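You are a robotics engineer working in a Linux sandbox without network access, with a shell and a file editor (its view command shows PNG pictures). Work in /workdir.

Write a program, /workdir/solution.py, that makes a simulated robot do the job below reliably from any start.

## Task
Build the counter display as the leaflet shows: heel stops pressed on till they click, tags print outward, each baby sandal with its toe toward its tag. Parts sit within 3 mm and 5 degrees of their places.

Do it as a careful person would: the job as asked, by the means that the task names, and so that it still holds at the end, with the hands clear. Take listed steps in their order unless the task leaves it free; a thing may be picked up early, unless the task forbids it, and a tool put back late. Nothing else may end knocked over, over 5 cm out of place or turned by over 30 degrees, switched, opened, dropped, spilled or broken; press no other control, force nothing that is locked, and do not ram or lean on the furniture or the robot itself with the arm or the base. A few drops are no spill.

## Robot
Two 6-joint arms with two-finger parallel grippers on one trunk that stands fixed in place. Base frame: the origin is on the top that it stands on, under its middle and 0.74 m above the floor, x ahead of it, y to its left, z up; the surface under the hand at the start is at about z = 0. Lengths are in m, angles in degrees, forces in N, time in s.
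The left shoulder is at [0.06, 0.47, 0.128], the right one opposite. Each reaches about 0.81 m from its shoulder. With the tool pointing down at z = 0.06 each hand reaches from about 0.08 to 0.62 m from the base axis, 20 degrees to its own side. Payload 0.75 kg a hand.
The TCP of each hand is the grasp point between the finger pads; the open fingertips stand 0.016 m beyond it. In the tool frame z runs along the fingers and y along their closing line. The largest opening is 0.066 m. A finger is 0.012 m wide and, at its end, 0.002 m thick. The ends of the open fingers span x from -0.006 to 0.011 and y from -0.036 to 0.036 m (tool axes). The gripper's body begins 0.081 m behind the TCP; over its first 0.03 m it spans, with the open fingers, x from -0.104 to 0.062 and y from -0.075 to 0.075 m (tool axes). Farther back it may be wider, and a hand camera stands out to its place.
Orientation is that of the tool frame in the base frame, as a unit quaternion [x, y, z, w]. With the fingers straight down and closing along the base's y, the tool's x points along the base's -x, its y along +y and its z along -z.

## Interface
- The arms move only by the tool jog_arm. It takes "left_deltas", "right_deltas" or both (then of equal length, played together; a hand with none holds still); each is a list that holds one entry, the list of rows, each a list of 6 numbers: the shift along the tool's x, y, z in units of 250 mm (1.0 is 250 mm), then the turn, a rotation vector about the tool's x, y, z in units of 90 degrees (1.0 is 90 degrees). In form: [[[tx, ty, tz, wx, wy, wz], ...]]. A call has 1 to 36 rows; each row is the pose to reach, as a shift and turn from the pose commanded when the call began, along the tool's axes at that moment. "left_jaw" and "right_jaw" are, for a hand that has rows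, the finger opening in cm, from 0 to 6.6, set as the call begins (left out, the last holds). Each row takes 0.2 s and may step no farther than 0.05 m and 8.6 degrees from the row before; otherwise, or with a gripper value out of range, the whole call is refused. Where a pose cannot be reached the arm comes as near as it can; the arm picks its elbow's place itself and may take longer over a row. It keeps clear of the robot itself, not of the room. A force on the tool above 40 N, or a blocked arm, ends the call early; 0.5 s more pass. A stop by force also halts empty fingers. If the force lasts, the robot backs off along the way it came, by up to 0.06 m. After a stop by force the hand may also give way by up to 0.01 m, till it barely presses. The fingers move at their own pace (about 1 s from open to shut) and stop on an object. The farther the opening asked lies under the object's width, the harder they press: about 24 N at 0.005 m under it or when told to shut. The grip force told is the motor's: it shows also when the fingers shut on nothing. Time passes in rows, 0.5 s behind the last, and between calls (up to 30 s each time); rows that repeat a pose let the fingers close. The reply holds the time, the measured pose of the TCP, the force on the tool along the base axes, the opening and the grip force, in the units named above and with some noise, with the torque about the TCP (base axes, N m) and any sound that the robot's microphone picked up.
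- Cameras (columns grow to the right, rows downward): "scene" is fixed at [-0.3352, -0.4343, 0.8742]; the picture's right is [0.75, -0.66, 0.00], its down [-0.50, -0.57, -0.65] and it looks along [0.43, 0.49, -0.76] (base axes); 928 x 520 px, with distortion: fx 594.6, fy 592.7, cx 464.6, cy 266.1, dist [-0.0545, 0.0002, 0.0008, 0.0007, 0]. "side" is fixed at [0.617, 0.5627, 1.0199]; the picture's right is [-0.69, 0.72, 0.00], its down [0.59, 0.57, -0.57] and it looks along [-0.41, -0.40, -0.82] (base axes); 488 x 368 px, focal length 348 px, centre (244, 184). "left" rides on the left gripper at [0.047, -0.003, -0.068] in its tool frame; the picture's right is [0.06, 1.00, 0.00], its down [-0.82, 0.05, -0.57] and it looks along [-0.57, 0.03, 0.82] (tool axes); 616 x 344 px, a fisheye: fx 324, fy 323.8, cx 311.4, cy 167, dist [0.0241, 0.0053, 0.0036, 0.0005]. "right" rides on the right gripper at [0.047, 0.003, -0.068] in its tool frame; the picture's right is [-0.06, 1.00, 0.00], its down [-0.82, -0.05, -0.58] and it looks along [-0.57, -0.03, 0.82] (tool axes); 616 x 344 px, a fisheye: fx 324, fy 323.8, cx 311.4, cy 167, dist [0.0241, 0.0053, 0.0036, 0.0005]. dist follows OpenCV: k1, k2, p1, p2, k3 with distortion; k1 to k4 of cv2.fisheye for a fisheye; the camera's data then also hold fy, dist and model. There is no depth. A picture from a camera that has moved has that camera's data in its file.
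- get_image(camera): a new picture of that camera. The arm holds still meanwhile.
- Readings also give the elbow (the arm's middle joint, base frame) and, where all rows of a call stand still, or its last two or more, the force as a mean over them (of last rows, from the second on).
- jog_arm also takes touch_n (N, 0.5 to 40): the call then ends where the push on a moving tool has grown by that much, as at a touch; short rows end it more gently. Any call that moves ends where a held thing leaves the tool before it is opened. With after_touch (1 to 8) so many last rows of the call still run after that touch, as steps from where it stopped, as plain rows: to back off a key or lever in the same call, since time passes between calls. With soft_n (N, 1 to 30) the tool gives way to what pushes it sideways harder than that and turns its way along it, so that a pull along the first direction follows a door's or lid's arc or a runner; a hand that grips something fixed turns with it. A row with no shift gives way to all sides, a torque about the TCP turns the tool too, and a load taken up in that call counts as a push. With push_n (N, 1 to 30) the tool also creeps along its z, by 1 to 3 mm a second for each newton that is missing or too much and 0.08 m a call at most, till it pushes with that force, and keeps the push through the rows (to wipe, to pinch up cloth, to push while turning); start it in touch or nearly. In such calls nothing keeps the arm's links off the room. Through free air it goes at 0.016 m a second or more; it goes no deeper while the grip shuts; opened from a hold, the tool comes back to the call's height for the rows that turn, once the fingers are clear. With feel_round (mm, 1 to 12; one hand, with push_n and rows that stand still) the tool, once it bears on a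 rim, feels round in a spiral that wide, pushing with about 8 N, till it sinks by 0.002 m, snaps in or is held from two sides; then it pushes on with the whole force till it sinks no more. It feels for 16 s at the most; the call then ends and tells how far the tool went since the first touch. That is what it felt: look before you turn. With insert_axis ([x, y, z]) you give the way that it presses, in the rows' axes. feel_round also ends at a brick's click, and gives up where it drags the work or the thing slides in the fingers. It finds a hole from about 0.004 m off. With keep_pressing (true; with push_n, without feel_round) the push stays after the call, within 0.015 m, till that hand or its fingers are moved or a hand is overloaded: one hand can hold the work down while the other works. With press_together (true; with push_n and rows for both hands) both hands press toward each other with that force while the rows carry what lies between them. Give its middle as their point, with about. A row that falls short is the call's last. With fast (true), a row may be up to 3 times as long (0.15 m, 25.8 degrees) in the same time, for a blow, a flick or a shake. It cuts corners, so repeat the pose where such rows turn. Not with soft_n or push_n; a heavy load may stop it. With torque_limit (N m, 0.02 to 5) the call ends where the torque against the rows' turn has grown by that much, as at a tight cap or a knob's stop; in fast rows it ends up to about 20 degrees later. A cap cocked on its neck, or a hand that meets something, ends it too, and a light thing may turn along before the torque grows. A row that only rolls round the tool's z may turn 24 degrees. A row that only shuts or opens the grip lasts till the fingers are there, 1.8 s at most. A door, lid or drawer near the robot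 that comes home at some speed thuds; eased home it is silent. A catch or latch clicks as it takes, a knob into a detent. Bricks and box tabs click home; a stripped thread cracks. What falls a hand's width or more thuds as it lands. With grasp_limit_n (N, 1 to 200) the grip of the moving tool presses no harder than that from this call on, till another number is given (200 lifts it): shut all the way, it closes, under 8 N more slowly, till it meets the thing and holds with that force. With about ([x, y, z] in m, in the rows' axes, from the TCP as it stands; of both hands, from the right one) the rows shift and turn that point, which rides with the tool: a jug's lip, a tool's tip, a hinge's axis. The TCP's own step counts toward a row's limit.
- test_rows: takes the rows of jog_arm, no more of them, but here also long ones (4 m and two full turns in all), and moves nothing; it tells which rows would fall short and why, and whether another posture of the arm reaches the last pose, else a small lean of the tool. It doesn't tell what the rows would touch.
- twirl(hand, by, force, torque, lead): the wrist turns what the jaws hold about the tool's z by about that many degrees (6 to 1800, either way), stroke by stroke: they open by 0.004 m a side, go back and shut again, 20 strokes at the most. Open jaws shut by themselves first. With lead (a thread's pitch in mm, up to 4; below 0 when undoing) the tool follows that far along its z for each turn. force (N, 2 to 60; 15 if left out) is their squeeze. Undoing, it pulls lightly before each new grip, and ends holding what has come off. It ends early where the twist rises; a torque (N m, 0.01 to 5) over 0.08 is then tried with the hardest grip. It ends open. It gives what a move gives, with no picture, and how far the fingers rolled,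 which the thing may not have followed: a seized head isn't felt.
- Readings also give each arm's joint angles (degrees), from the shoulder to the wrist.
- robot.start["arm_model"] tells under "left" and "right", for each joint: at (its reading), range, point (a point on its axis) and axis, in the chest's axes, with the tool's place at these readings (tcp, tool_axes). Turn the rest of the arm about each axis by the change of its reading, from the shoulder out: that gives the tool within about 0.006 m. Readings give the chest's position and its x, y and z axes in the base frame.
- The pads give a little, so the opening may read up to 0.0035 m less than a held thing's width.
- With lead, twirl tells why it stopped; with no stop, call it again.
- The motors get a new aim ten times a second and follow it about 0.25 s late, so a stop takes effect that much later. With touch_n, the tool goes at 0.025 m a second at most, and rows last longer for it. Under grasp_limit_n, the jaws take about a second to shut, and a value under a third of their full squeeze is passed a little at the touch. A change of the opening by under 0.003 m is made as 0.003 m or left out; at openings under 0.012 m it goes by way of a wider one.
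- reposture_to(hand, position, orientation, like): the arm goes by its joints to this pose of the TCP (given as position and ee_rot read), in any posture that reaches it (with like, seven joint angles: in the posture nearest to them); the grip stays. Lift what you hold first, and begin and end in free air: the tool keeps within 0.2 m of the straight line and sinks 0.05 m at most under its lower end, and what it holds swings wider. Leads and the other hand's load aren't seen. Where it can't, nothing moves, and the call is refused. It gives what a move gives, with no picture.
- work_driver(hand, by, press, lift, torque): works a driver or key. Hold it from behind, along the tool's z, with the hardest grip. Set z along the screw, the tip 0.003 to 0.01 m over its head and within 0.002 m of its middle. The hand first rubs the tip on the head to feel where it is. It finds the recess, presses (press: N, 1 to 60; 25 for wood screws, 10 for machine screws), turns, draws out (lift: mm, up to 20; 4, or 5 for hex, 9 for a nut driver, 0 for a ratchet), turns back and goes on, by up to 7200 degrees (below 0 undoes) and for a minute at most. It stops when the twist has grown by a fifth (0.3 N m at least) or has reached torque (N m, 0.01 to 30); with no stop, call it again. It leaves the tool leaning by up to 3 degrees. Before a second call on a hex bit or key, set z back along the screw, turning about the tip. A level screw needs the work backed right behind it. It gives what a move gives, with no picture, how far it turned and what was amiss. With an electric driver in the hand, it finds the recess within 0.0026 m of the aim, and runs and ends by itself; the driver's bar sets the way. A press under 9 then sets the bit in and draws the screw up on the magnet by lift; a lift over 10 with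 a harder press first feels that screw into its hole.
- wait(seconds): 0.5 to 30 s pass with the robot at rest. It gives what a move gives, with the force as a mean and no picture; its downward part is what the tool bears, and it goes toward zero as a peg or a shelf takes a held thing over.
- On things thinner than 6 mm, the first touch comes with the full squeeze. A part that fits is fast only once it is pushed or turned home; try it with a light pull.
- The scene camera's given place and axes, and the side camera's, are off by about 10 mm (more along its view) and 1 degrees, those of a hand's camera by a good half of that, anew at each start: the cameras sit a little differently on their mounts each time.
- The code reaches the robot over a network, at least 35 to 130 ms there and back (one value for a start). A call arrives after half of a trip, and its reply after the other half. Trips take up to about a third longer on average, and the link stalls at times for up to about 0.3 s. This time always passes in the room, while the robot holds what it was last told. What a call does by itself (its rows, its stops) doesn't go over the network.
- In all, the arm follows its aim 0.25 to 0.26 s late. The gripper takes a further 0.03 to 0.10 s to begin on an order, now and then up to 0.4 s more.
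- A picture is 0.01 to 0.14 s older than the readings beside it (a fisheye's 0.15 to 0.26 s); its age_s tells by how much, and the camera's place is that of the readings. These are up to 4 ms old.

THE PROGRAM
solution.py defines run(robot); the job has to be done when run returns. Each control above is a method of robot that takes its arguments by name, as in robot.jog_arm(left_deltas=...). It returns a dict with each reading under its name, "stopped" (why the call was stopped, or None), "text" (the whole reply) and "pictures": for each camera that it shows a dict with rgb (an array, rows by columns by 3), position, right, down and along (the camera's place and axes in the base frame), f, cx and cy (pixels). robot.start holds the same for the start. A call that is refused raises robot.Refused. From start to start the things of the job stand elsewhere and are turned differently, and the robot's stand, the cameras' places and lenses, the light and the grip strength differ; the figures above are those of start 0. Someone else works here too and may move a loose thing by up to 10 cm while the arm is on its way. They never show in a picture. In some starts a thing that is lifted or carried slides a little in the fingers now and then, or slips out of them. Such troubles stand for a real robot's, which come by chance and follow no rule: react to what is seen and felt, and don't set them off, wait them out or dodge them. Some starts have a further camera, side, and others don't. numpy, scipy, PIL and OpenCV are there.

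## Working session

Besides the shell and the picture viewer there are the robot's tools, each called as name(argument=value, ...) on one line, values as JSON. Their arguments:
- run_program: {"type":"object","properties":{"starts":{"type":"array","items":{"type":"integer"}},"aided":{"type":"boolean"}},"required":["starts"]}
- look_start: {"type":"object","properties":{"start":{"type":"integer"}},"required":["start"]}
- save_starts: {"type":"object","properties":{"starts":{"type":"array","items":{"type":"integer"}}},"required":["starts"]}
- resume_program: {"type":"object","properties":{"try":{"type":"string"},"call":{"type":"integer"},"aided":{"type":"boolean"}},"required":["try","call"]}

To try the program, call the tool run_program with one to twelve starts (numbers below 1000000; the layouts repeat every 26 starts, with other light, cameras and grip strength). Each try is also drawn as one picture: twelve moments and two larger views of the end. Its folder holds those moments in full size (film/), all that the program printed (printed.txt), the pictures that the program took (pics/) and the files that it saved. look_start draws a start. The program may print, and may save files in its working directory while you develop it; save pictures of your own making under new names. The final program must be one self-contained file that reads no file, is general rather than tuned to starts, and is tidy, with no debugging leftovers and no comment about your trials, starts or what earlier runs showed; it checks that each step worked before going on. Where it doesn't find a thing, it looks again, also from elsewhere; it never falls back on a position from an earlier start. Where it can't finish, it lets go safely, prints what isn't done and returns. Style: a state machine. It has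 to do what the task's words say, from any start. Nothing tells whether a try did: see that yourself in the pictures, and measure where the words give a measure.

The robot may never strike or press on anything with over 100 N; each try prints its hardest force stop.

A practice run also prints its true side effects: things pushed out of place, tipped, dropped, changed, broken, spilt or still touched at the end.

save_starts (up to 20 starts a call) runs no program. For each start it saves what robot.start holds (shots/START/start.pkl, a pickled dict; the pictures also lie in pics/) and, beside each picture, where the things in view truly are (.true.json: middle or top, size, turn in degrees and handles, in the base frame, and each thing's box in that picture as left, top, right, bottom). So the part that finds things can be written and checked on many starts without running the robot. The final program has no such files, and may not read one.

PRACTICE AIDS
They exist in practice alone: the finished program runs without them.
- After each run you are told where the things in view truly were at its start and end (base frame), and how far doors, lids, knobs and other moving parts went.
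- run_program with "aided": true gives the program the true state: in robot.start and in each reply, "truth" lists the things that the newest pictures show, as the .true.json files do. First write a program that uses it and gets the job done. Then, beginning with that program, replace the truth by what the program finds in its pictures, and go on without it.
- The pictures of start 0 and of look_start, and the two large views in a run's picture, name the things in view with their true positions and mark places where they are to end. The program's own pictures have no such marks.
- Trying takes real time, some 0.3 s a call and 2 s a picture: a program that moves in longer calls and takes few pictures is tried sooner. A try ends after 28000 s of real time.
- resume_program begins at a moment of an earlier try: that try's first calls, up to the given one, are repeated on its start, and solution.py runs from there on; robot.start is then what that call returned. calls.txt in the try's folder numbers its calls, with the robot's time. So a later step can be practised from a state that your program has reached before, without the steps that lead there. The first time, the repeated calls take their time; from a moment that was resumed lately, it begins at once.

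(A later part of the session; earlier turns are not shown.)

```bash
cd /workdir && cat src/a_base.py
```

```text
"""Builds the counter display: posts, shelves, heel stops, tags and sandals, in the leaflet's order.

Poses are 4x4 matrices in the base frame, in metres and radians. The hand cameras first calibrate both
arms on the base plate. Every part is then located, checked in the hand and checked at its place by
fitting its outline to the edges in a picture.
"""
import itertools
from collections import namedtuple
from functools import cache, partial

import cv2
import numpy as np
from scipy.interpolate import CubicSpline
from scipy.spatial import cKDTree
from scipy.spatial.transform import Rotation

MM = 1e-3
DEG = np.pi / 180
X, Y, Z = np.eye(3)


# ---------------------------------------------------------------- geometry

def pose(place=(0, 0, 0), turn=None):
    T = np.eye(4)
    T[:3, 3] = place
    if turn is not None:
        T[:3, :3] = turn
    return T


def rot_x(a):
    c, s = np.cos(a), np.sin(a)
    return np.array([[1, 0, 0], [0, c, -s], [0, s, c]])


def rot_y(a):
    c, s = np.cos(a), np.sin(a)
    return np.array([[c, 0, s], [0, 1, 0], [-s, 0, c]])


def rot_z(a):
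    c, s = np.cos(a), np.sin(a)
    return np.array([[c, -s, 0], [s, c, 0], [0, 0, 1]])


def rot(vector):
    return cv2.Rodrigues(np.array(vector, float))[0]


def rotvec(R):
    return Rotation.from_matrix(R).as_rotvec()


def inverse(T):
    return pose(-T[:3, :3].T @ T[:3, 3], T[:3, :3].T)


def apply(T, points):
    return np.asarray(points) @ T[:3, :3].T + T[:3, 3]


def shifted(T, by):
    moved = np.array(T)
    moved[..., :3, 3] += by
    return moved


def nudged(T, step):
    """T moved by step[:3] and turned about its own origin by step[3:], both along the outer axes."""
    return pose(T[:3, 3] + step[:3], rot(step[3:]) @ T[:3, :3])


def difference(A, B):
    """The step that nudges B into A."""
    return np.r_[A[:3, 3] - B[:3, 3], rotvec(A[:3, :3] @ B[:3, :3].T)]


def is_within(A, B, shift, turn):
    step = difference(A, B)
    return norm(step[:3]) < shift and norm(step[3:]) < turn


def heading(T):
    return np.arctan2(T[1, 0], T[0, 0])


def norm(v):
    return np.linalg.norm(v, axis=-1)


def unit(v):
    return v / (norm(v)[..., None] + 1e-12)


def wrap(a):
    return (a + np.pi) % (2 * np.pi) - np.pi


def line(a, b, n):
    return np.linspace(np.array(a, float), np.array(b, float), n)


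def spread(shift, turn, axes=None):
    """The information matrix of a pose known to these deviations along the given axes."""
    A = np.kron(np.eye(2), np.eye(3) if axes is None else axes)
    sigma = np.r_[np.broadcast_to(shift, 3), np.broadcast_to(turn, 3)]
    return A @ np.diag(sigma ** -2.0) @ A.T


# ---------------------------------------------------------------- kinematics

UPPER_ARM, ELBOW_SET, FOREARM, HAND_LENGTH = np.hypot(0.3, 0.05955), np.arctan2(0.05955, 0.3), 0.3, 0.1997
JOINT_LOW = np.array([-100, -98, 21, -100, 12, -170]) * DEG
JOINT_HIGH = np.array([130, 66, 172, 100, 122, 170]) * DEG
DOWN = np.diag([-1.0, 1.0, -1.0])


class Chain:
    """One arm's joints. side is 1 for the right arm and -1 for the left."""

    def __init__(self, side):
        self.side = side
        self.shoulder = np.array([0.06, -side * 0.47, 0.128])

    def frames(self, q):
        """The frames of the upper arm, the forearm and the tool, each with its z along the link."""
        s = self.side
        turret = rot_z(s * q[0])
        upper = pose(self.shoulder, turret @ rot_y(q[1]))
        elbow = self.shoulder + turret @ rot_y(q[1] + ELBOW_SET)[:, 2] * UPPER_ARM
        fore = pose(elbow, turret @ rot_y(q[1] + q[2]) @ rot_z(s * q[3]))
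        R = fore[:3, :3] @ rot_y(q[4]) @ rot_z(s * q[5])
        return upper, fore, pose(elbow + FOREARM * fore[:3, 2] + HAND_LENGTH * R[:, 2], R)

    def tool(self, q):
        return self.frames(q)[2]

    def jacobian(self, q):
        return np.array([difference(self.tool(q + step), self.tool(q)) for step in 1e-5 * np.eye(6)]).T / 1e-5

    def solve(self, T):
        """The elbow-up joint angles for a tool pose or a stack of them; not a number beyond the arm's length."""
        s = self.side
        x, y, z = np.moveaxis(T[..., :3, 3] - HAND_LENGTH * T[..., :3, 2] - self.shoulder, -1, 0)
        c = (x * x + y * y + z * z - UPPER_ARM ** 2 - FOREARM ** 2) / (2 * UPPER_ARM * FOREARM)
        turn, bend = np.arctan2(y, x), np.arccos(np.where(abs(c) > 1, np.nan, c))
        lean = np.arctan2(np.hypot(x, y), z) - np.arctan2(FOREARM * np.sin(bend), UPPER_ARM + FOREARM * c)
        cos_t, sin_t, cos_p, sin_p = (f(a)[..., None] for a in (turn, lean + bend) for f in (np.cos, np.sin))
        outward, across = cos_t * T[..., 0, :3] + sin_t * T[..., 1, :3], cos_t * T[..., 1, :3] - sin_t * T[..., 0, :3]
        under, along = cos_p * outward - sin_p * T[..., 2, :3], sin_p * outward + cos_p * T[..., 2, :3]
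        return np.stack([s * turn, lean - ELBOW_SET, bend + ELBOW_SET, s * np.arctan2(across[..., 2], under[..., 2]),
                         np.arccos(np.clip(along[..., 2], -1, 1)), s * np.arctan2(along[..., 1], -along[..., 0])], -1)
```

```bash
cd /workdir && cat src/b_space.py src/d_parts.py
```

```text
# ---------------------------------------------------------------- solids and the robot's shape

Solid = namedtuple("Solid", "T half round")


def box(low, high):
    low, high = np.array(low, float), np.array(high, float)
    return Solid(pose((low + high) / 2), (high - low) / 2, False)


def cylinder(radius, bottom, top, x=0.0, y=0.0):
    return Solid(pose((x, y, (bottom + top) / 2)), np.array([radius, radius, (top - bottom) / 2]), True)


def rod(a, b, radius):
    along = unit(b - a)
    across = unit(np.cross(along, Y if abs(along[1]) < 0.9 else X))
    return Solid(pose((a + b) / 2, np.c_[across, np.cross(along, across), along]),
                 np.array([radius, radius, norm(b - a) / 2]), True)


def placed(T, solids):
    return [solid._replace(T=T @ solid.T) for solid in solids]


def skin(solid, step):
    """Points on a solid's surface, about a step apart."""
    axes = [np.linspace(-h, h, int(np.ceil(2 * h / step)) + 1) for h in solid.half]
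    grid = np.stack(np.meshgrid(*axes, indexing="ij"), -1).reshape(-1, 3)
    grid = grid[np.isclose(abs(grid), solid.half).any(1)]
    if solid.round:
        grid[:, :2] *= (abs(grid[:, :2]).max(1) / (norm(grid[:, :2]) + 1e-9))[:, None]
    return apply(solid.T, grid)


class Space:
    """A set of boxes and cylinders that can be asked for distances and lines of sight."""

    SLABS = np.array([X, Y, Z, unit(X + Y), unit(X - Y)])

    def __init__(self, solids):
        self.solids = list(solids)
        self.centre = np.array([s.T[:3, 3] for s in self.solids]).reshape(-1, 3)
        self.axes = np.array([s.T[:3, :3] for s in self.solids]).reshape(-1, 3, 3)
        self.half = np.array([s.half for s in self.solids]).reshape(-1, 3)
        self.round = np.array([s.round for s in self.solids], bool)

    def __add__(self, solids):
        return Space(self.solids + list(solids))

    def distances(self, points, which=slice(None)):
        local = (points[None] - self.centre[which, None]) @ self.axes[which]
        half, is_round = self.half[which, None], self.round[which]
        d = abs(local) - half
        d[is_round, :, 0] = np.hypot(local[is_round, :, 0], local[is_round, :, 1]) - half[is_round, :, 0]
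        d[is_round, :, 1] = -1
        return norm(np.maximum(d, 0)) + np.minimum(d.max(-1), 0)

    def gaps(self, points, limit):
        """The least distance of the points from each solid, told only up to the limit."""
        middle, gaps = points.mean(0), np.full(len(self.solids), limit)
        near = self.distances(middle[None])[:, 0] < norm(points - middle).max() + limit
        gaps[near] = self.distances(points, near).min(1, initial=limit)
        return gaps

    def gap(self, points, limit=0.03):
        return self.gaps(points, limit).min(initial=limit)

    def depth(self, eye, rays, slack=0.0):
        """How far each ray runs from the eye before it meets a solid, grown by the slack."""
        start = ((eye - self.centre)[:, None] @ self.axes) @ self.SLABS.T
        way = (rays[None] @ self.axes) @ self.SLABS.T
        way[abs(way) < 1e-9] = 1e-9
        corners = np.where(self.round, self.half[:, 0], 1e3)
        width = np.c_[self.half, corners, corners][:, None] + slack
        a, b = (-width - start) / way, (width - start) / way
        enter, leave = np.minimum(a, b).max(-1), np.maximum(a, b).min(-1)
        return np.where((enter < leave) & (enter > 0), enter, 9.0).min(0, initial=9.0)

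    def hides(self, eye, points):
        return self.depth(eye, unit(points - eye), MM) < norm(points - eye) - 6 * MM


FULL_OPENING = 0.066
FINGERTIP = 0.016
# Sections through a finger: z, then the least and greatest x and y, with y counted from the gripping face.
FINGER_SECTIONS = np.array([[-81, -32, 28, 5, 42], [-68, -32, 28, 5, 34], [-40, -23, 23, 4, 31],
                            [-25, -17, 17, 3, 20], [0, -8, 11.5, 0, 9], [16, -6, 9, 0, 2.5]]) * MM
PALM = [box((-0.04, -0.075, -0.112), (0.04, 0.075, -0.081)), box((-0.104, -0.035, -0.125), (-0.04, 0.035, -0.081)),
        box((0.04, -0.018, -0.112), (0.062, 0.018, -0.066)), box((-0.035, -0.035, -0.215), (0.035, 0.035, -0.112))]


def finger_skin():
    points = []
    for z in np.r_[np.arange(16, -24, -4), np.arange(-24, -81, -8)] * MM:
        x0, x1, y0, y1 = (np.interp(z, FINGER_SECTIONS[:, 0], column) for column in FINGER_SECTIONS.T[1:])
        points += [(x, y, z) for x in np.linspace(x0, x1, 4) for y in (y0, y1)]
        points += [(x, (y0 + y1) / 2, z) for x in (x0, x1)]
    return np.array(points)


FINGER_SKIN = finger_skin()
PALM_SKIN = np.vstack([skin(solid, step) for solid, step in zip(PALM, (0.016, 0.016, 0.014, 0.035))])


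def fingers_skin(opening):
    one = FINGER_SKIN + Y * opening / 2
    return np.vstack([one, one * [1, -1, 1]])


def link_solids(frames):
    """The upper arm, the forearm and the hand."""
    upper, fore, tool = frames
    return (placed(upper, [box((-0.03, -0.035, -0.03), (0.08, 0.035, 0.335))])
            + placed(fore, [box((-0.035, -0.045, -0.03), (0.035, 0.045, FOREARM + 0.03))])
            + placed(tool, PALM + [box((-0.03, -0.07, -0.081), (0.03, 0.07, FINGERTIP))]))


def trunk_solids():
    solids = [cylinder(0.051, 0, 0.09), rod(np.array([0, 0, 0.07]), np.array([-0.165, 0, 0.565]), 0.03),
              box((-0.19, -0.07, 0.55), (-0.03, 0.07, 0.75))]
    for y in (0.47, -0.47):
        solids += [placed(pose((0.06, y, 0), rot_z(turn * DEG)), [box((-0.104, -0.043, 0), (0.104, 0.043, 0.02))])[0] for turn in range(0, 180, 45)]
        solids += [cylinder(0.075, 0, 0.085, 0.06, y), cylinder(0.05, 0, 0.16, 0.06, y),
                   box((-0.14, y - 0.1, 0), (0, y + 0.1, 0.06))]
    return solids


TRUNK = trunk_solids()
TABLE = box((-1, -1.5, -0.2), (1.5, 1.5, 0))


# ---------------------------------------------------------------- the plate

PLATE_TOP = 0.024
COLUMNS = (0.085, 0.0, -0.085)
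PEG_ROWS = (0.07, -0.03)
SLOT_ROW = -0.097
PEG_HEIGHT = 0.014


def round_outline(eye, radius, bottom, top, feature, n, x=0.0, y=0.0, weight=1.0):
    """The silhouette of a cylinder along z: its bottom rim, its top rim and its sides."""
    towards = np.arctan2(eye[1] - y, eye[0] - x)
    width = np.arccos(min(1.0, radius / max(np.hypot(eye[0] - x, eye[1] - y), 1e-6)))
    edges = []
    for z, end in ((bottom, -1), (top, 1)):
        span = (width, 2 * np.pi - width) if end * (eye[2] - z) > 0 else (-width, width)
        count = int(radius * (span[1] - span[0]) / (3.5 * MM) + 1.5) * (span[1] - span[0] > 0.6)
        rim = arc((x, y, z), radius, towards + np.linspace(*span, count + 2)[1:-1], feature, weight)
        edges.append(rim._replace(outward=rim.outward + end * Z))
    for a in (towards + width, towards - width) if width > 0.3 else ():
        out = rot_z(a) @ X
        edges.append(straight((x, y, bottom) + radius * out, (x, y, top) + radius * out, n, out, feature, weight))
    return edges


def plate_outline(eye):
    """The plate in its own frame, which lies on the table under its middle with the slots toward -x."""
    edges = rounded_rectangle(0.11475, 0.12975, 0.012, PLATE_TOP - 0.0006, 0.008, "light")
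    for y in COLUMNS:
        for out, half, length, n in ((X, 0.0052, 0.02, 8), (-X, 0.0052, 0.02, 8), (Y, 0.0228, 0.003, 2), (-Y, 0.0228, 0.003, 2)):
            middle, along = np.array([SLOT_ROW, y, PLATE_TOP - 0.0006]) + half * out, np.cross(Z, out)
            middle[2] -= 0.5 * MM * ((eye - middle) @ out < 0)
            edges.append(straight(middle - length * along, middle + length * along, n, -out, "light"))
        for x in PEG_ROWS:
            edges += round_outline(eye, 0.00485, PLATE_TOP + 0.002, PLATE_TOP + 0.011, "dark", 3, x, y, weight=0.5)[2:]
    return edges


PLATE_SOLIDS = [box((-0.115, -0.13, 0), (0.115, 0.13, PLATE_TOP))] + [
    cylinder(0.005, PLATE_TOP, PLATE_TOP + PEG_HEIGHT, x, y) for x in PEG_ROWS for y in COLUMNS]


# ---------------------------------------------------------------- the loose parts
# Each part's frame lies under its middle and has the plate's axes once the part is in its place.

def only(stretch, keep):
    return Edge(stretch.points[keep], stretch.along[keep], stretch.outward[keep], stretch.feature, stretch.weight)


def beside(eye, edges, solid):
    """The edges without the points that are seen before or behind the solid."""
    space = Space([solid])
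    return [only(e, space.depth(eye, unit(e.points - eye), 0.5 * MM) > 1) for e in edges]


# A way to pinch a part: the point between the pads, how far down the fingers it lies, the turn of the
# closing line from y, the part's width there, the hand's tilts about that line, and a cost.
Pinch = namedtuple("Pinch", "point depth turn width tilts cost")


class Kind:
    """What all kinds of part share. A rest is a pose in which the part can lie on the table; the
    fingers keep above the height `floor` on it; it sinks by `engage` onto or into its seat. Its outline
    is good to `roughness`. In its seat it may be off by `leeway` (sideways, in height, in turn); `slips`
    are the ways in which it may sit badly, and `swings` are large turns that it may take in the fingers."""

    is_round, has_mark, least_support, least_paint = False, False, 0.6, 0.5
    roughness, rests, swings = 0.0, [pose()], ()
    leeway, slips = (4.5 * MM, 5 * MM, 6 * DEG), [pose()]

    def paints(self):
        return [self.paint] * len(self.solids)

    def held_outline(self, eye):
        return self.outline(eye)


class Post(Kind):
    family, paint, is_round, radius = "post", "wood", True, 0.013
    floor, engage = 0.005, PEG_HEIGHT

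    def __init__(self, name, length):
        self.name, self.length = name, length
        self.solids = [cylinder(self.radius, 0, length), cylinder(0.005, length, length + 0.008)]
        self.rests = [pose(), pose((-length / 2, 0, self.radius), rot_y(90 * DEG))]
        self.pinches = [Pinch((0, 0, length - drop), 0.004, 0, 0.026, range(-60, 61, 15), cost)
                        for drop, cost in ((min(0.03, 0.4 * length), 0), (0.008, 1))]

    def outline(self, eye):
        body = round_outline(eye, 0.01285, 0.0003, self.length - 0.0004, "warmth", int(self.length / 0.005))
        tenon = round_outline(eye, 0.0049, self.length, self.length + 0.0068, "warmth", 3)[1:]
        return beside(eye, body, self.solids[1]) + beside(eye, tenon, self.solids[0])


class Shelf(Kind):
    family, name, paint, has_mark = "shelf", "shelf", "wood", True
    thickness, pin, pin_top = 0.008, 0.075, 0.017
    solids = [box((-0.088, -0.029, 0), (0.088, 0.029, thickness)), cylinder(0.003, thickness, pin_top, pin)]
    floor, engage = 0.0015, 0.008
    leeway, slips = (4 * MM, 3.5 * MM, 3.2 * DEG), [pose(), pose(Z * 0.0045, rot_y(4.3 * DEG)), pose(Z * 0.0045, rot_y(-4.3 * DEG))]
    pinches = [Pinch((x, 0, 0.004), 0.01, 0, 0.058, range(-30, 31, 10), (x / 0.02) ** 2) for x in (0, -0.02, 0.02, -0.045, 0.045, -0.068, 0.068)]

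    def outline(self, eye):
        edges = []
        for e in rounded_rectangle(0.0879, 0.02895, 0.01, self.thickness, 0.0065, "warmth"):
            facing = (unit(eye - e.points) * e.outward).sum(1) > 0.2
            edges += [only(e, ~facing), only(e, facing)._replace(feature="light")]
        for x in (-0.05, 0.05):
            rim = arc((x, 0, self.thickness), 0.0053, np.arange(0, 360, 30) * DEG, "light", sense=-1)
            facing = (unit(eye - rim.points) * rim.outward).sum(1) > 0.1
            edges += [only(rim, facing), only(rim, ~facing)._replace(feature="warmth", weight=0.5)]
        return edges

    def outline_with_pin(self, eye):
        return self.outline(eye) + round_outline(eye, 0.0029, self.thickness + MM, self.pin_top - 0.0005, "coolness", 4, self.pin)[1:]

    def mark(self, view, T, occluders):
        """Evidence that the pin stands at the end where this pose has it, and the most that this view could give."""
        evidence = clarity = 0.0
        for end in (1, -1):
            head = apply(T, [(end * self.pin, 0, self.pin_top - MM)])
            ray = unit(head[0] - view.eye) @ T[:3, :3]
            behind = np.array([end * self.pin, 0]) + ray[:2] * (self.pin_top - self.thickness) / max(-ray[2], 0.1)
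            patch = view.project(head + MM * np.array([(0, 0, 0), X, -X, Y, -Y]) @ T[:3, :3].T)
            if np.all(abs(behind) < (0.084, 0.024)) and view.is_clear(patch).all() and not occluders.hides(view.eye, head)[0]:
                grey = 1 - 2 * ramp(view.sample(view.feature("warmth"), patch).min(), 0.4, 0.65)
                weight = min(2.0, (0.3 / norm(head[0] - view.eye)) ** 2)
                evidence, clarity = evidence + end * grey * weight, clarity + weight
        return evidence, clarity


class Stop(Kind):
    family, name, paint, is_round, radius, length = "stop", "heel stop", "black", True, 0.01, 0.022
    least_paint, solids = 0.3, [cylinder(radius, 0, length)]
    rests = [pose(), pose((-length / 2, 0, radius), rot_y(90 * DEG))]
    floor, engage, swings = 0.003, 0.009, (-24 * DEG, -12 * DEG, 12 * DEG, 24 * DEG)
    pinches = [Pinch((0, 0, 0.013), 0.005, 0, 0.02, tilts, cost) for tilts, cost in ((range(-50, 11, 10), 0), (range(20, 51, 10), 3))]

    def outline(self, eye):
        """The glossy bevel round the top mirrors the surroundings, so the flat top stands in for it."""
        edges = round_outline(eye, 0.0095, 0.001, 0.0195, "dark", 6)
        edges[1] = round_outline(eye, 0.0083, 0, self.length, "dark", 1)[1]
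        return edges

    def held_outline(self, eye):
        """From close by the near rim of the top shows too, which tells how the stop leans."""
        edges = round_outline(eye, 0.00962, 0.0008, 0.0195, "dark", 6)
        edges[1] = round_outline(eye, 0.008, 0, self.length, "dark", 1)[1]
        rim = arc((0, 0, self.length), 0.008, np.arctan2(eye[1], eye[0]) + np.linspace(-60, 60, 7) * DEG, "light")
        return edges + [rim] * bool(eye[2] > self.length + 0.006)


class Tag(Kind):
    """A small slab with its print toward -x."""

    family, has_mark = "tag", True
    solids = [box((-0.0045, -0.022, 0), (0.0045, 0.022, 0.034))]
    rests = [pose(), pose((-0.017, 0, 0.0045), rot_y(90 * DEG))]
    floor, engage = 0.012, 0.008
    pinches = [Pinch((0, 0, 0.026), 0.006, 0, 0.044, range(-60, 61, 10), 0), Pinch((0, 0, 0.026), 0.006, 90 * DEG, 0.009, range(-45, 46, 15), 0)]

    def __init__(self, colour):
        self.name, self.paint = colour + " tag", colour

    def outline(self, eye):
        """The silhouette without the faces that are seen so flat that they mirror the surroundings."""
        middle, half = self.solids[0].T[:3, 3], self.solids[0].half - 0.3 * MM
        faces = [(a, unit(eye - middle - a * half) @ a > 0.18) for a in np.r_[np.eye(3), -np.eye(3)]]
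        edges = []
        for (a, a_shows), (b, b_shows) in itertools.product(faces, faces):
            if a @ b == 0 and a_shows and not b_shows:
                centre, reach = middle + (a + b) * half, np.cross(a, b) * (half - MM)
                edges.append(straight(centre - reach, centre + reach, int(norm(reach) / 0.002) + 1, a + b, self.paint + "ness"))
        return edges

    def mark(self, view, T, occluders):
        """Evidence that the print is on the face where this pose has it, and the most that this view could give."""
        towards = apply(inverse(T), view.eye) - Z * 0.017
        frontal, face = abs(unit(towards)[0]), np.sign(towards[0])
        clarity = min(2.0, (frontal / norm(towards)) ** 2 / 2) * ramp(frontal, 0.25, 0.45)
        y, z = (axis.ravel() for axis in np.meshgrid(np.arange(-17, 18), np.arange(5, 30)))
        points = apply(T, np.c_[np.full(len(y), face * 4.5), y, z] * MM)
        uv = view.project(points)
        clear = view.is_clear(uv) & ~occluders.hides(view.eye, points)
        if clarity < 0.2 or clear.mean() < 0.7:
            return 0.0, 0.0
        text = (z >= 23) | ((z >= 13) & (abs(y) <= 11))
        terms = np.c_[text, np.ones(len(y)), y, z][clear]
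        brighter = np.linalg.lstsq(terms, view.sample(view.feature("lightness"), uv)[clear], rcond=None)[0][0]
        return face * (1 - 2 * ramp(brighter, 0.02, 0.1)) * clarity, clarity


class Sandal(Kind):
    """A sole with its toe toward -x, arched bands over it and a strap round the heel."""

    family, least_support, roughness = "sandal", 0.45, 0.7 * MM
    half_length, sole_top, floor, engage, leeway = 0.0675, 0.0107, 0.0025, 0.0, (1.8 * MM, 4 * MM, 3 * DEG)
    pinches = [Pinch((0.012, 0.0012, 0.006), 0.01, 0, 0.035, range(-40, 41, 10), 0)]
    SQUASH = np.array([1, 0.86, 1])
    STATIONS = np.linspace(-90, 90, 11) * DEG
    LEFT = CubicSpline(STATIONS, np.array([0, 6.6, 17.1, 21.7, 22.9, 19.4, 17.9, 17.2, 14.6, 8.8, -0.3]) * MM)
    RIGHT = CubicSpline(STATIONS, np.array([0, -10, -20.1, -22.5, -22.1, -15.1, -13.6, -15.5, -14.4, -8.4, -0.3]) * MM)

    def __init__(self, colour, bands, heel_height):
        """Each band is given in mm: where its left and right feet stand, its width and its height."""
        self.name, self.paint = colour + " sandal", colour
        stations = np.linspace(-90, 90, 31) * DEG
        x = self.half_length * np.sin(stations)
        self.sole = np.c_[np.r_[x, x[-2::-1]], np.r_[self.RIGHT(stations), self.LEFT(stations[-2::-1])], np.full(61, self.sole_top)]
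        self.ribbons = [self.band(*np.array(band) * MM) for band in bands]
        around = np.linspace(-90, 90, 13) * DEG
        loop = np.vstack([[22, -15], np.c_[34 + 28.4 * np.cos(around), 0.2 + 14.9 * np.sin(around)], [22, 15.4]])
        loop = np.c_[loop, heel_height + 0.165 * (loop[:, 0] - 36)] * MM
        self.ribbons.append((loop + Z * 0.0032, loop - Z * 0.0032))
        for foot, head in ((15.8, 14.4), (-14.8, -14)):
            upright = line((44.8, foot, 10.8), (44.8, head, heel_height), 5) * MM
            self.ribbons.append((upright + X * 0.0031, upright - X * 0.0031))
        top = max(rail[:, 2].max() for ribbon in self.ribbons for rail in ribbon)
        self.solids = [box((-0.0675, -0.023, 0), (-0.005, 0.023, self.sole_top)), box((-0.005, -0.016, 0), (0.0675, 0.019, self.sole_top)),
                       box((-0.05, -0.021, self.sole_top), (-0.01, 0.021, 0.031)), box((-0.005, -0.015, self.sole_top), (0.033, 0.018, top)),
                       box((0.033, -0.015, self.sole_top), (0.063, 0.016, (heel_height + 7) * MM))]

    def paints(self):
        return ["wood"] * 2 + [self.paint] * 3

    def band(self, left, right, width, height):
        angles, middle, rails = np.linspace(2, 178, 19) * DEG, (left + right) / 2, []
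        for side in (1, -1):
            x = middle + (left - right) / 2 * np.cos(angles) + side * width / 2
            a, b = self.LEFT(np.arcsin(x / self.half_length)), self.RIGHT(np.arcsin(x / self.half_length))
            rise = height + 0.325 * (x - middle) - self.sole_top
            rails.append(np.c_[x, (a + b) / 2 + ((a - b) / 2 - 0.0004) * np.cos(angles), self.sole_top + rise * np.sin(angles) ** 0.95])
        return rails

    def outline(self, eye):
        ahead = unit(Z * 0.02 - eye)
        across = unit(np.cross(ahead, (0.3, 0.2, 1)))
        axes = np.c_[across, np.cross(ahead, across), ahead]

        def pixels(points):
            local = (points - eye) @ axes
            return np.clip(local[..., :2] / np.maximum(local[..., 2:], 0.005) * norm(eye) * 1500 + 200, 0, 399)

        def is_bare(points):
            u, v = np.round(pixels(points)).astype(int).T
            return straps[v, u] == 0

        def sideways(points, along, outward):
            side = np.cross(unit(points - eye), along)
            lean = (unit(side) * outward).sum(1)
            return unit(side) * np.sign(lean)[:, None], (abs(lean) > 0.15) & (norm(side) > 0.3)

        straps = np.zeros((400, 400), np.uint8)
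        for a, b in self.ribbons:
            for quad in pixels(np.stack([a[1:], a[:-1], b[:-1], b[1:]], 1)):
                cv2.fillConvexPoly(straps, (quad * 16).astype(np.int32), 1, shift=4)
        points, along = (self.sole[1:] + self.sole[:-1]) / 2, unit(np.diff(self.sole, axis=0))
        outward = np.cross(along, Z)
        points[(unit(eye - points) * outward).sum(1) > 0.05, 2] = 0.0012
        side, keep = sideways(points, along, outward)
        edges = [only(edge(points, along, outward, "warmth", 0.7), keep & is_bare(points + side * 2 * MM) & is_bare(points - side * 2 * MM))]
        for rail, other in (pair for ribbon in self.ribbons for pair in (ribbon, ribbon[::-1])):
            points, along = (rail[1:] + rail[:-1]) / 2, unit(np.diff(rail, axis=0))
            face = unit(np.cross(along, (rail - other)[1:]))
            side, keep = sideways(points, along, np.cross(face, along))
            keep &= is_bare(points + side * 1.5 * MM) & is_bare(points + side * 2.5 * MM)
            points = points + 0.8 * MM * face * np.sign((face * side).sum(1))[:, None]
            edges.append(only(edge(points, along, side, self.paint + "ness"), keep))
        return edges

    def held_outline(self, eye):
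        """The soft sandal is narrower while it is squeezed."""
        return [e._replace(points=e.points * self.SQUASH) for e in self.outline(eye / self.SQUASH)]


POSTS = [Post("short post", 0.04), Post("medium post", 0.075), Post("tall post", 0.11)]
SHELF, STOP = Shelf(), Stop()
TAGS = [Tag(colour) for colour in ("red", "blue", "green")]
SANDALS = [Sandal("red", [(-36.3, -36.1, 21.2, 25.4), (21.9, 11, 21.3, 51.4)], 38.3),
           Sandal("blue", [(-44, -44.1, 11.1, 22.5), (-26.6, -26.5, 12.1, 28.7), (0.3, 16.3, 13.8, 45.6), (16.2, -1.9, 14.1, 43.8)], 33.2),
           Sandal("green", [(-42.5, -13.6, 13.1, 30.3), (-14, -43.2, 14, 32.3), (23.2, 13.7, 11.3, 51.4)], 36.2)]
```

```bash
cd /workdir && cat src/e_arm.py src/f_route.py
```

```text
# ---------------------------------------------------------------- arms

FRICTION_BAND = np.array([0.12, 0.25, 0.35, 0.2, 0.25, 0.2]) * DEG
GIVE = np.array([0.2, 0.19, 0.24, 0.7, 0.7, 0.7]) * DEG  # how far each joint yields to one newton metre
SHOULDER = np.eye(6)[1]
# Expected size of an arm's faults: joint zeros, camera place and turn, shoulder place and turn, tool place.
FAULT_SIZE = np.r_[np.array([1.5, 1, 1, 3, 2, 3]) * DEG, [7 * MM] * 3, [0.6 * DEG] * 3,
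                   [0.7 * MM] * 3, np.array([0.5, 0.5, 0.05]) * DEG, [0.5 * MM] * 3]


class Trouble(Exception):
    """A step did not go as planned."""


class Hitch(Trouble):
    """A step could not be taken, and nothing was disturbed."""


class Arm:
    """One arm. Joint angles are the ones that its motors read; poses are calibrated."""

    def __init__(self, robot, name):
        self.robot, self.name = robot, name
        side = 1 if name == "right" else -1
        self.chain = Chain(side)
        self.nominal_mount = pose((0.0469, side * 0.0028, -0.068), rot_z(-side * 176.55 * DEG) @ rot_y(35.08 * DEG) @ rot_z(-90 * DEG))
        self.calibrate(np.zeros(len(FAULT_SIZE)))
        self.play, self.sag, self.clicks = np.zeros(6), np.zeros(6), 0
        self.take(robot.start)
        self.aim = self.q
        self.first_picture = robot.start["pictures"][name]
        self.table_colour = table_colour(self.preview(self.q))

    def calibrate(self, fault):
        shoulder = pose(self.chain.shoulder)
        self.fault, self.zeros, self.tip = fault, fault[:6], pose(fault[18:])
        self.mount = nudged(self.nominal_mount, fault[6:12])
        self.stand = nudged(shoulder, fault[12:18]) @ inverse(shoulder)

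    def frames(self, q):
        upper, fore, tool = self.chain.frames(q + self.zeros)
        return self.stand @ upper, self.stand @ fore, self.stand @ tool @ self.tip

    def tool(self, q=None):
        return self.frames(self.q if q is None else q)[2]

    def camera(self, q):
        return self.tool(q) @ self.mount

    def slopes(self, function):
        """How each fault nudges the pose that the function returns."""
        fault, T, columns = self.fault, function(), []
        for step in 1e-5 * np.eye(len(fault)):
            self.calibrate(fault + step)
            columns.append(difference(function(), T) / 1e-5)
        self.calibrate(fault)
        return np.array(columns).T

    def solve(self, T):
        return self.chain.solve(inverse(self.stand) @ T @ inverse(self.tip)) - self.zeros

    def joints(self, T, excess=0.0):
        """The joint readings that put the tool at this pose, or None."""
        q = self.solve(T)
        return q if np.all((q > JOINT_LOW - excess) & (q < JOINT_HIGH + excess)) else None

    def strain(self, T):
        """How awkward each of the tool poses is for the arm; infinite where it is out of reach."""
        q = self.solve(T)
        spare = np.minimum(q - JOINT_LOW, JOINT_HIGH - q) / DEG
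        cost = ((ramp(spare, 15, 0) ** 2).sum(-1) + 4 * ramp(spare[..., 2], 30, 0) ** 2
                + (q[..., 3] / (50 * DEG)) ** 2 + (q[..., 5] / (200 * DEG)) ** 2)
        return np.where(spare.min(-1) > 4, cost, np.inf)

    def friction(self, q=None):
        """How far the aim of each joint must lead to move it; the shoulder's share grows with its load."""
        _, fore, tool = self.chain.frames(self.q if q is None else q)
        return FRICTION_BAND + SHOULDER * 1.4 * DEG * norm(((fore + tool)[:3, 3] / 2 - self.chain.shoulder)[:2])

    def take(self, reply):
        """Takes over the readings; the rounded joint angles and tool pose refine each other."""
        self.reply, self.opening = reply, reply[self.name + "_gripper_width"]
        self.bearing, self.squeeze = reply[self.name + "_force"][2], reply[self.name + "_finger_force"]
        self.clicks += any(text.startswith("heard") and ("snap" in text or "click" in text) for text in reply["text"].splitlines())
        q = np.delete(reply[self.name + "_joint angles"], 2) * DEG
        read = pose(reply[self.name + "_position"], Rotation.from_quat(reply[self.name + "_ee_rot"]).as_matrix())
        J, weight = self.chain.jacobian(q), spread(0.1 * MM, 0.05 * DEG)
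        self.q = q + np.linalg.solve(J.T @ weight @ J + spread(0.03 * DEG, 0.03 * DEG), J.T @ weight @ difference(read, self.chain.tool(q)))

    def rows(self, aims):
        back = inverse(self.chain.tool(self.aim))
        steps = [back @ self.chain.tool(q) for q in aims]
        return [[[float(v) for v in np.r_[T[:3, 3] / 0.25, rotvec(T[:3, :3]) / (np.pi / 2)]] for T in steps]]

    def send(self, aims, jaw=None, **options):
        """Runs one call through these joint aims."""
        order = {self.name + "_deltas": self.rows(aims), **options}
        if jaw is not None:
            order[self.name + "_jaw"] = float(np.clip(jaw, 0, FULL_OPENING) * 100)
        was, steps = self.q, np.diff([self.aim] + list(aims), axis=0)
        self.take(self.robot.jog_arm(**order))
        if self.reply["stopped"] or "out of reach" in self.reply["text"]:
            self.aim, self.play = self.q, np.zeros(6)
            if "out of reach" in self.reply["text"]:
                raise Hitch(f"the {self.name} arm cannot go that way")
            raise Trouble(f"the {self.name} arm was stopped: {self.reply['stopped']}")
        band = self.friction()
        for step in np.where(abs(steps).sum(0) > 4 * band, steps, (steps.sum(0) - self.q + was) / len(steps)):
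            self.play = np.clip(self.play + step / band, -1, 1)
        self.aim = aims[-1]

    def divide(self, a, b, stride):
        """Joint aims from a to b that move the tool by no more than the stride each."""
        n = max(1, int(np.ceil(abs(b - a).max() / (stride * 200 * DEG))))
        while True:
            aims = line(a, b, n + 1)
            tools = [self.chain.tool(q) for q in aims]
            steps = np.array([difference(A, B) for A, B in zip(tools[1:], tools)])
            if norm(steps[:, :3]).max() <= stride and norm(steps[:, 3:]).max() <= stride * 180 * DEG:
                return list(aims[1:])
            n += 1 + n // 8

    def follow(self, path, jaw=None, stride=0.044):
        """Goes through the joint waypoints and comes to rest. A rising shoulder has both weight and friction against it."""
        aims = [self.aim]
        for a, b in zip([self.aim + SHOULDER * (self.q - self.aim)] + path, path):
            for q in (a, b):
                aims += self.divide(aims[-1], q - 2 * (b[1] < a[1]) * SHOULDER * self.friction(q), stride)
        aims = aims[1:] + aims[-1:] * 2
        for part in np.array_split(aims, 1 + len(aims) // 30):
            self.send(list(part), jaw)

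    def glide(self, T, step=0.015, touching=False):
        """Moves the tool straight to a pose, aiming beyond it by the friction and by the sag last seen in free air."""
        start = self.tool()
        way = difference(T, start)
        count = int(max(norm(way[:3]) / step, norm(way[3:]) / (5 * DEG))) + 1
        path = [self.joints(nudged(start, way * share), 2.5 * DEG) for share in np.arange(1, count + 1) / count]
        if any(q is None for q in path):
            raise Hitch(f"the {self.name} arm cannot reach that far")
        if not touching:
            self.sag = self.aim - self.q - self.play * self.friction()
        moves = abs(path[-1] - self.q) > 0.5 * FRICTION_BAND.min()
        play = np.where(moves, 0.25 * self.play + 0.75 * np.sign(path[-1] - self.q), self.play)
        aims = [q + self.sag + play * self.friction() for q in path]
        self.send(self.divide(self.aim, aims[0], 0.04) + aims[1:] + aims[-1:] * 2)

    def rise(self, height):
        """Lifts the tool straight off what it touches, by as much of this height as it reaches."""
        for T in (shifted(self.tool(), Z * h) for h in np.linspace(height, 0, 8, endpoint=False)):
            if self.joints(T) is not None:
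                return self.glide(T, touching=True)

    def line_up(self, T, point, tolerance):
        """Brings the tool to where a dip of the shoulder alone takes a point of it to its place under the pose T.

        The joints stick and slip, so each try ends a little off; the shoulder moves the hand almost straight down.
        In the end the other joints' aims are eased back, so that none is left on the verge of slipping."""
        goal, target = self.joints(T), apply(T, point)
        if goal is None:
            raise Hitch(f"the {self.name} arm cannot reach that far")
        arc = (apply(self.tool(goal + 0.01 * SHOULDER), point) - target) / 0.01
        leads, is_eased = [], False
        for height in (0.026, 0.01):
            self.glide(self.tool(goal + SHOULDER * height / arc[2]))
            leads.append(self.aim - self.q)
        for k in range(12):
            miss = apply(self.tool(self.q + SHOULDER * (goal - self.q)), point) - target
            note("   miss", (miss - arc * miss[2] / arc[2])[:2] / MM, "h %.1f" % ((apply(self.tool(), point) - target)[2] / MM), (self.q - goal) / DEG * 10)  # dev
            is_near = norm(miss - arc * miss[2] / arc[2]) < tolerance * (1 + k / 8 + 0.4 * is_eased)
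            if is_near and is_eased:
                break
            is_eased = is_near or k == 11
            if is_eased:
                self.send([np.where(SHOULDER, self.aim, self.q + 0.5 * np.mean(leads, 0))] * 2)
                self.play *= SHOULDER
            else:
                self.glide(self.tool(goal + SHOULDER * min(self.q[1] - goal[1], 0.004 / arc[2])))
                leads.append(self.aim - self.q)

    def sink(self, point, level):
        """Dips by the shoulder until a point of the tool is at this height or something bears it."""
        free = np.clip(self.bearing, 2, 8)
        for _ in range(5):
            left = apply(self.tool(), point)[2] - level
            if left < 0 or self.bearing > free + 5:
                break
            turn = max(left + MM, 2.5 * MM) / -self.chain.jacobian(self.q)[2, 1] + (1 - self.play[1]) * self.friction()[1]
            self.send([self.aim + SHOULDER * turn * share for share in (0.4, 0.7, 1.0, 1.0, 1.0)])
            self.play[1] = 1.0
            note("   sink %.1f -> %.1f" % (left / MM, (apply(self.tool(), point)[2] - level) / MM), self.reply[self.name + "_force"])  # dev

    def bear_down(self, point, force, turn):
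        """Adds about this force, straight down, to what a point of the tool presses with, and turns the tool a little."""
        J, lever = self.chain.jacobian(self.q), self.tool()[:3, :3] @ point
        torques = J.T @ np.r_[-Z, np.cross(Z, lever)] * force
        self.send([self.aim + GIVE * torques + np.linalg.solve(J, np.r_[0, 0, 0, turn])] * 4)

    def set_jaw(self, opening, **options):
        self.send([self.aim] * 3, opening, **options)

    def reset_aim(self):
        """Makes the present pose the commanded one, which a stopped call leaves unknown."""
        self.aim, self.play = self.q, np.zeros(6)
        T = self.chain.tool(self.aim)
        self.take(self.robot.reposture_to(hand=self.name, position=T[:3, 3].tolist(), like=list(self.reply[self.name + "_joint angles"]),
                                          orientation=Rotation.from_matrix(T[:3, :3]).as_quat().tolist()))

    def preview(self, q):
        """The geometry of a view from these joint angles."""
        return View(self.first_picture, self, q)

    def look(self):
        """Takes a picture once the arm stands still."""
        for _ in range(4):
            was = self.q
            self.take(self.robot.wait(seconds=0.5))
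            if abs(self.q - was).max() < 0.1 * DEG:
                break
        return View(self.robot.get_image(camera=self.name)["pictures"][self.name], self, self.q)


# ---------------------------------------------------------------- routes through free air

UPPER_ARM_SOLID = box((-0.03, -0.035, -0.03), (0.08, 0.035, 0.335))
UPPER_SKIN = skin(box((-0.03, -0.035, 0.18), (0.08, 0.035, 0.335)), 0.055)
FORE_SKIN = skin(box((-0.035, -0.045, -0.03), (0.035, 0.045, FOREARM + 0.03)), 0.046)
LEVERS = np.array([0.8, 0.8, 0.55, 0.3, 0.33, 0.14])
ROUTE_MARGIN = 0.022
LINK_ALLOWANCE = 0.006  # the links' boxes are this much larger than the links
FOOT_GUARD = 0.055  # the robot refuses to bring a hand nearer than this to the core of its own foot


def perch(arm, bearing, radius, z, tilt=0.0):
    """A tool pose in the arm's own plane; the bearing counts from straight ahead toward the middle."""
    turn = rot_z(arm.chain.side * bearing)
    return pose(arm.chain.shoulder * [1, 1, 0] + turn @ X * radius + Z * z, turn @ rot_y(tilt) @ DOWN)


class Router:
    """Finds an arm's way through a space, with what its hand carries (points in the tool frame)."""

    def __init__(self, arm, space, opening, load=()):
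        self.arm, self.space, self.margin = arm, space, ROUTE_MARGIN
        self.hand = np.vstack([PALM_SKIN, fingers_skin(opening)])
        self.tips = np.vstack([fingers_skin(opening), np.reshape(load, (-1, 3))])
        self.upper_arm, self.foot = Space([UPPER_ARM_SOLID]), Space([cylinder(0.06, 0, 0.05, *arm.chain.shoulder[:2])])

    def body_gaps(self, q, limit):
        """The room round the arm behind the fingers, and between the hand and the arm's own upper part and foot."""
        upper, fore, tool = self.arm.frames(q)
        links = np.minimum(*(self.space.gaps(points, limit) for points in (apply(fore, FORE_SKIN), apply(upper, UPPER_SKIN))))
        return np.r_[self.space.gaps(apply(tool, PALM_SKIN), limit), links + LINK_ALLOWANCE,
                     self.upper_arm.gap(apply(inverse(upper) @ tool, np.vstack([PALM_SKIN[::3], self.tips[::3]])), limit) + LINK_ALLOWANCE,
                     self.foot.gap(apply(tool, self.hand), limit + FOOT_GUARD) - FOOT_GUARD]

    def gaps(self, q, limit=0.06):
        return np.r_[self.space.gaps(apply(self.arm.tool(q), self.tips), limit), self.body_gaps(q, limit)]

    def gap(self, q):
        return self.gaps(q).min()

    def is_free(self, a, b, margins_a=1.0, margins_b=1.0):
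        """Whether the straight way in the joints keeps the margin, which may taper toward what is near its ends."""
        length, gone = abs(b - a) @ LEVERS + 1e-9, 0.0
        while gone < length:
            margins = np.minimum(self.margin, np.minimum(margins_a + 0.1 * gone, margins_b + 0.1 * (length - gone)))
            spare = (self.gaps(a + (b - a) * gone / length) - margins).min()
            if spare < 0:
                return False
            gone += max(0.008, 1.3 * spare)
        return True

    def ways_out(self, q):
        """Short straight ways from q into freer air, as lists of waypoints."""
        T, ways = self.arm.tool(q), [[q]]
        margins = self.gaps(q) - 2 * MM
        inward = unit((self.arm.chain.shoulder - T[:3, 3]) * [1, 1, 0])
        for direction in (Z, -T[:3, 2], unit(Z + inward), unit(Z - inward), unit(0.3 * Z - inward)):
            way = [q]
            for rise in (0.04, 0.09, 0.15, 0.22):
                step = self.arm.joints(shifted(T, direction * rise))
                if step is None or not self.is_free(way[-1], step, margins + 0.1 * (rise - 0.04)):
                    break
                way = way + [step]
                ways.append(way)
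        return ways

    def route(self, a, b):
        """Joint waypoints from a to b, with the full margin if that can be had; or None."""
        for self.margin in (ROUTE_MARGIN, 0.7 * ROUTE_MARGIN):
            path = self.search(a, b)
            if path is not None:
                return path
        return None

    def search(self, a, b):
        margins_a, margins_b = self.gaps(a) - 2 * MM, self.gaps(b) - 2 * MM

        def is_open(p, q):
            key = p.tobytes(), q.tobytes()
            if key not in known:
                known[key] = self.is_free(p, q, margins_a if p is a else 1.0, margins_b if q is b else 1.0)
            return known[key]
        known, vias, random = {}, [[]], np.random.default_rng(0)
        if is_open(a, b):
            return [b]
        for _ in range(30):
            bearing = random.uniform(min(a[0], b[0]) - 0.3, max(a[0], b[0]) + 0.3)
            q = self.arm.joints(perch(self.arm, bearing, random.uniform(0.22, 0.42), random.uniform(0.2, 0.34), random.uniform(-0.3, 0.3)))
            if q is not None and self.gap(q) > 1.5 * self.margin:
                vias.append([np.r_[q[:5], random.choice([a[5], b[5], 0.0])]])
        options = [(out, via, back[::-1]) for out, via, back in itertools.product(self.ways_out(a), vias, self.ways_out(b))]
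        options.sort(key=lambda option: (abs(np.diff(sum(option, []), axis=0)) @ LEVERS).sum() + 0.5 * len(option[1]))
        for out, via, back in options:
            if all(is_open(p, q) for p, q in zip([out[-1]] + via, via + [back[0]])):
                path = out + via + back
                for stop in path[1:-1]:
                    k = next(k for k, q in enumerate(path) if q is stop)
                    path = path[:k] + path[k + is_open(path[k - 1], path[k + 1]):]
                return path[1:]
        return None
```

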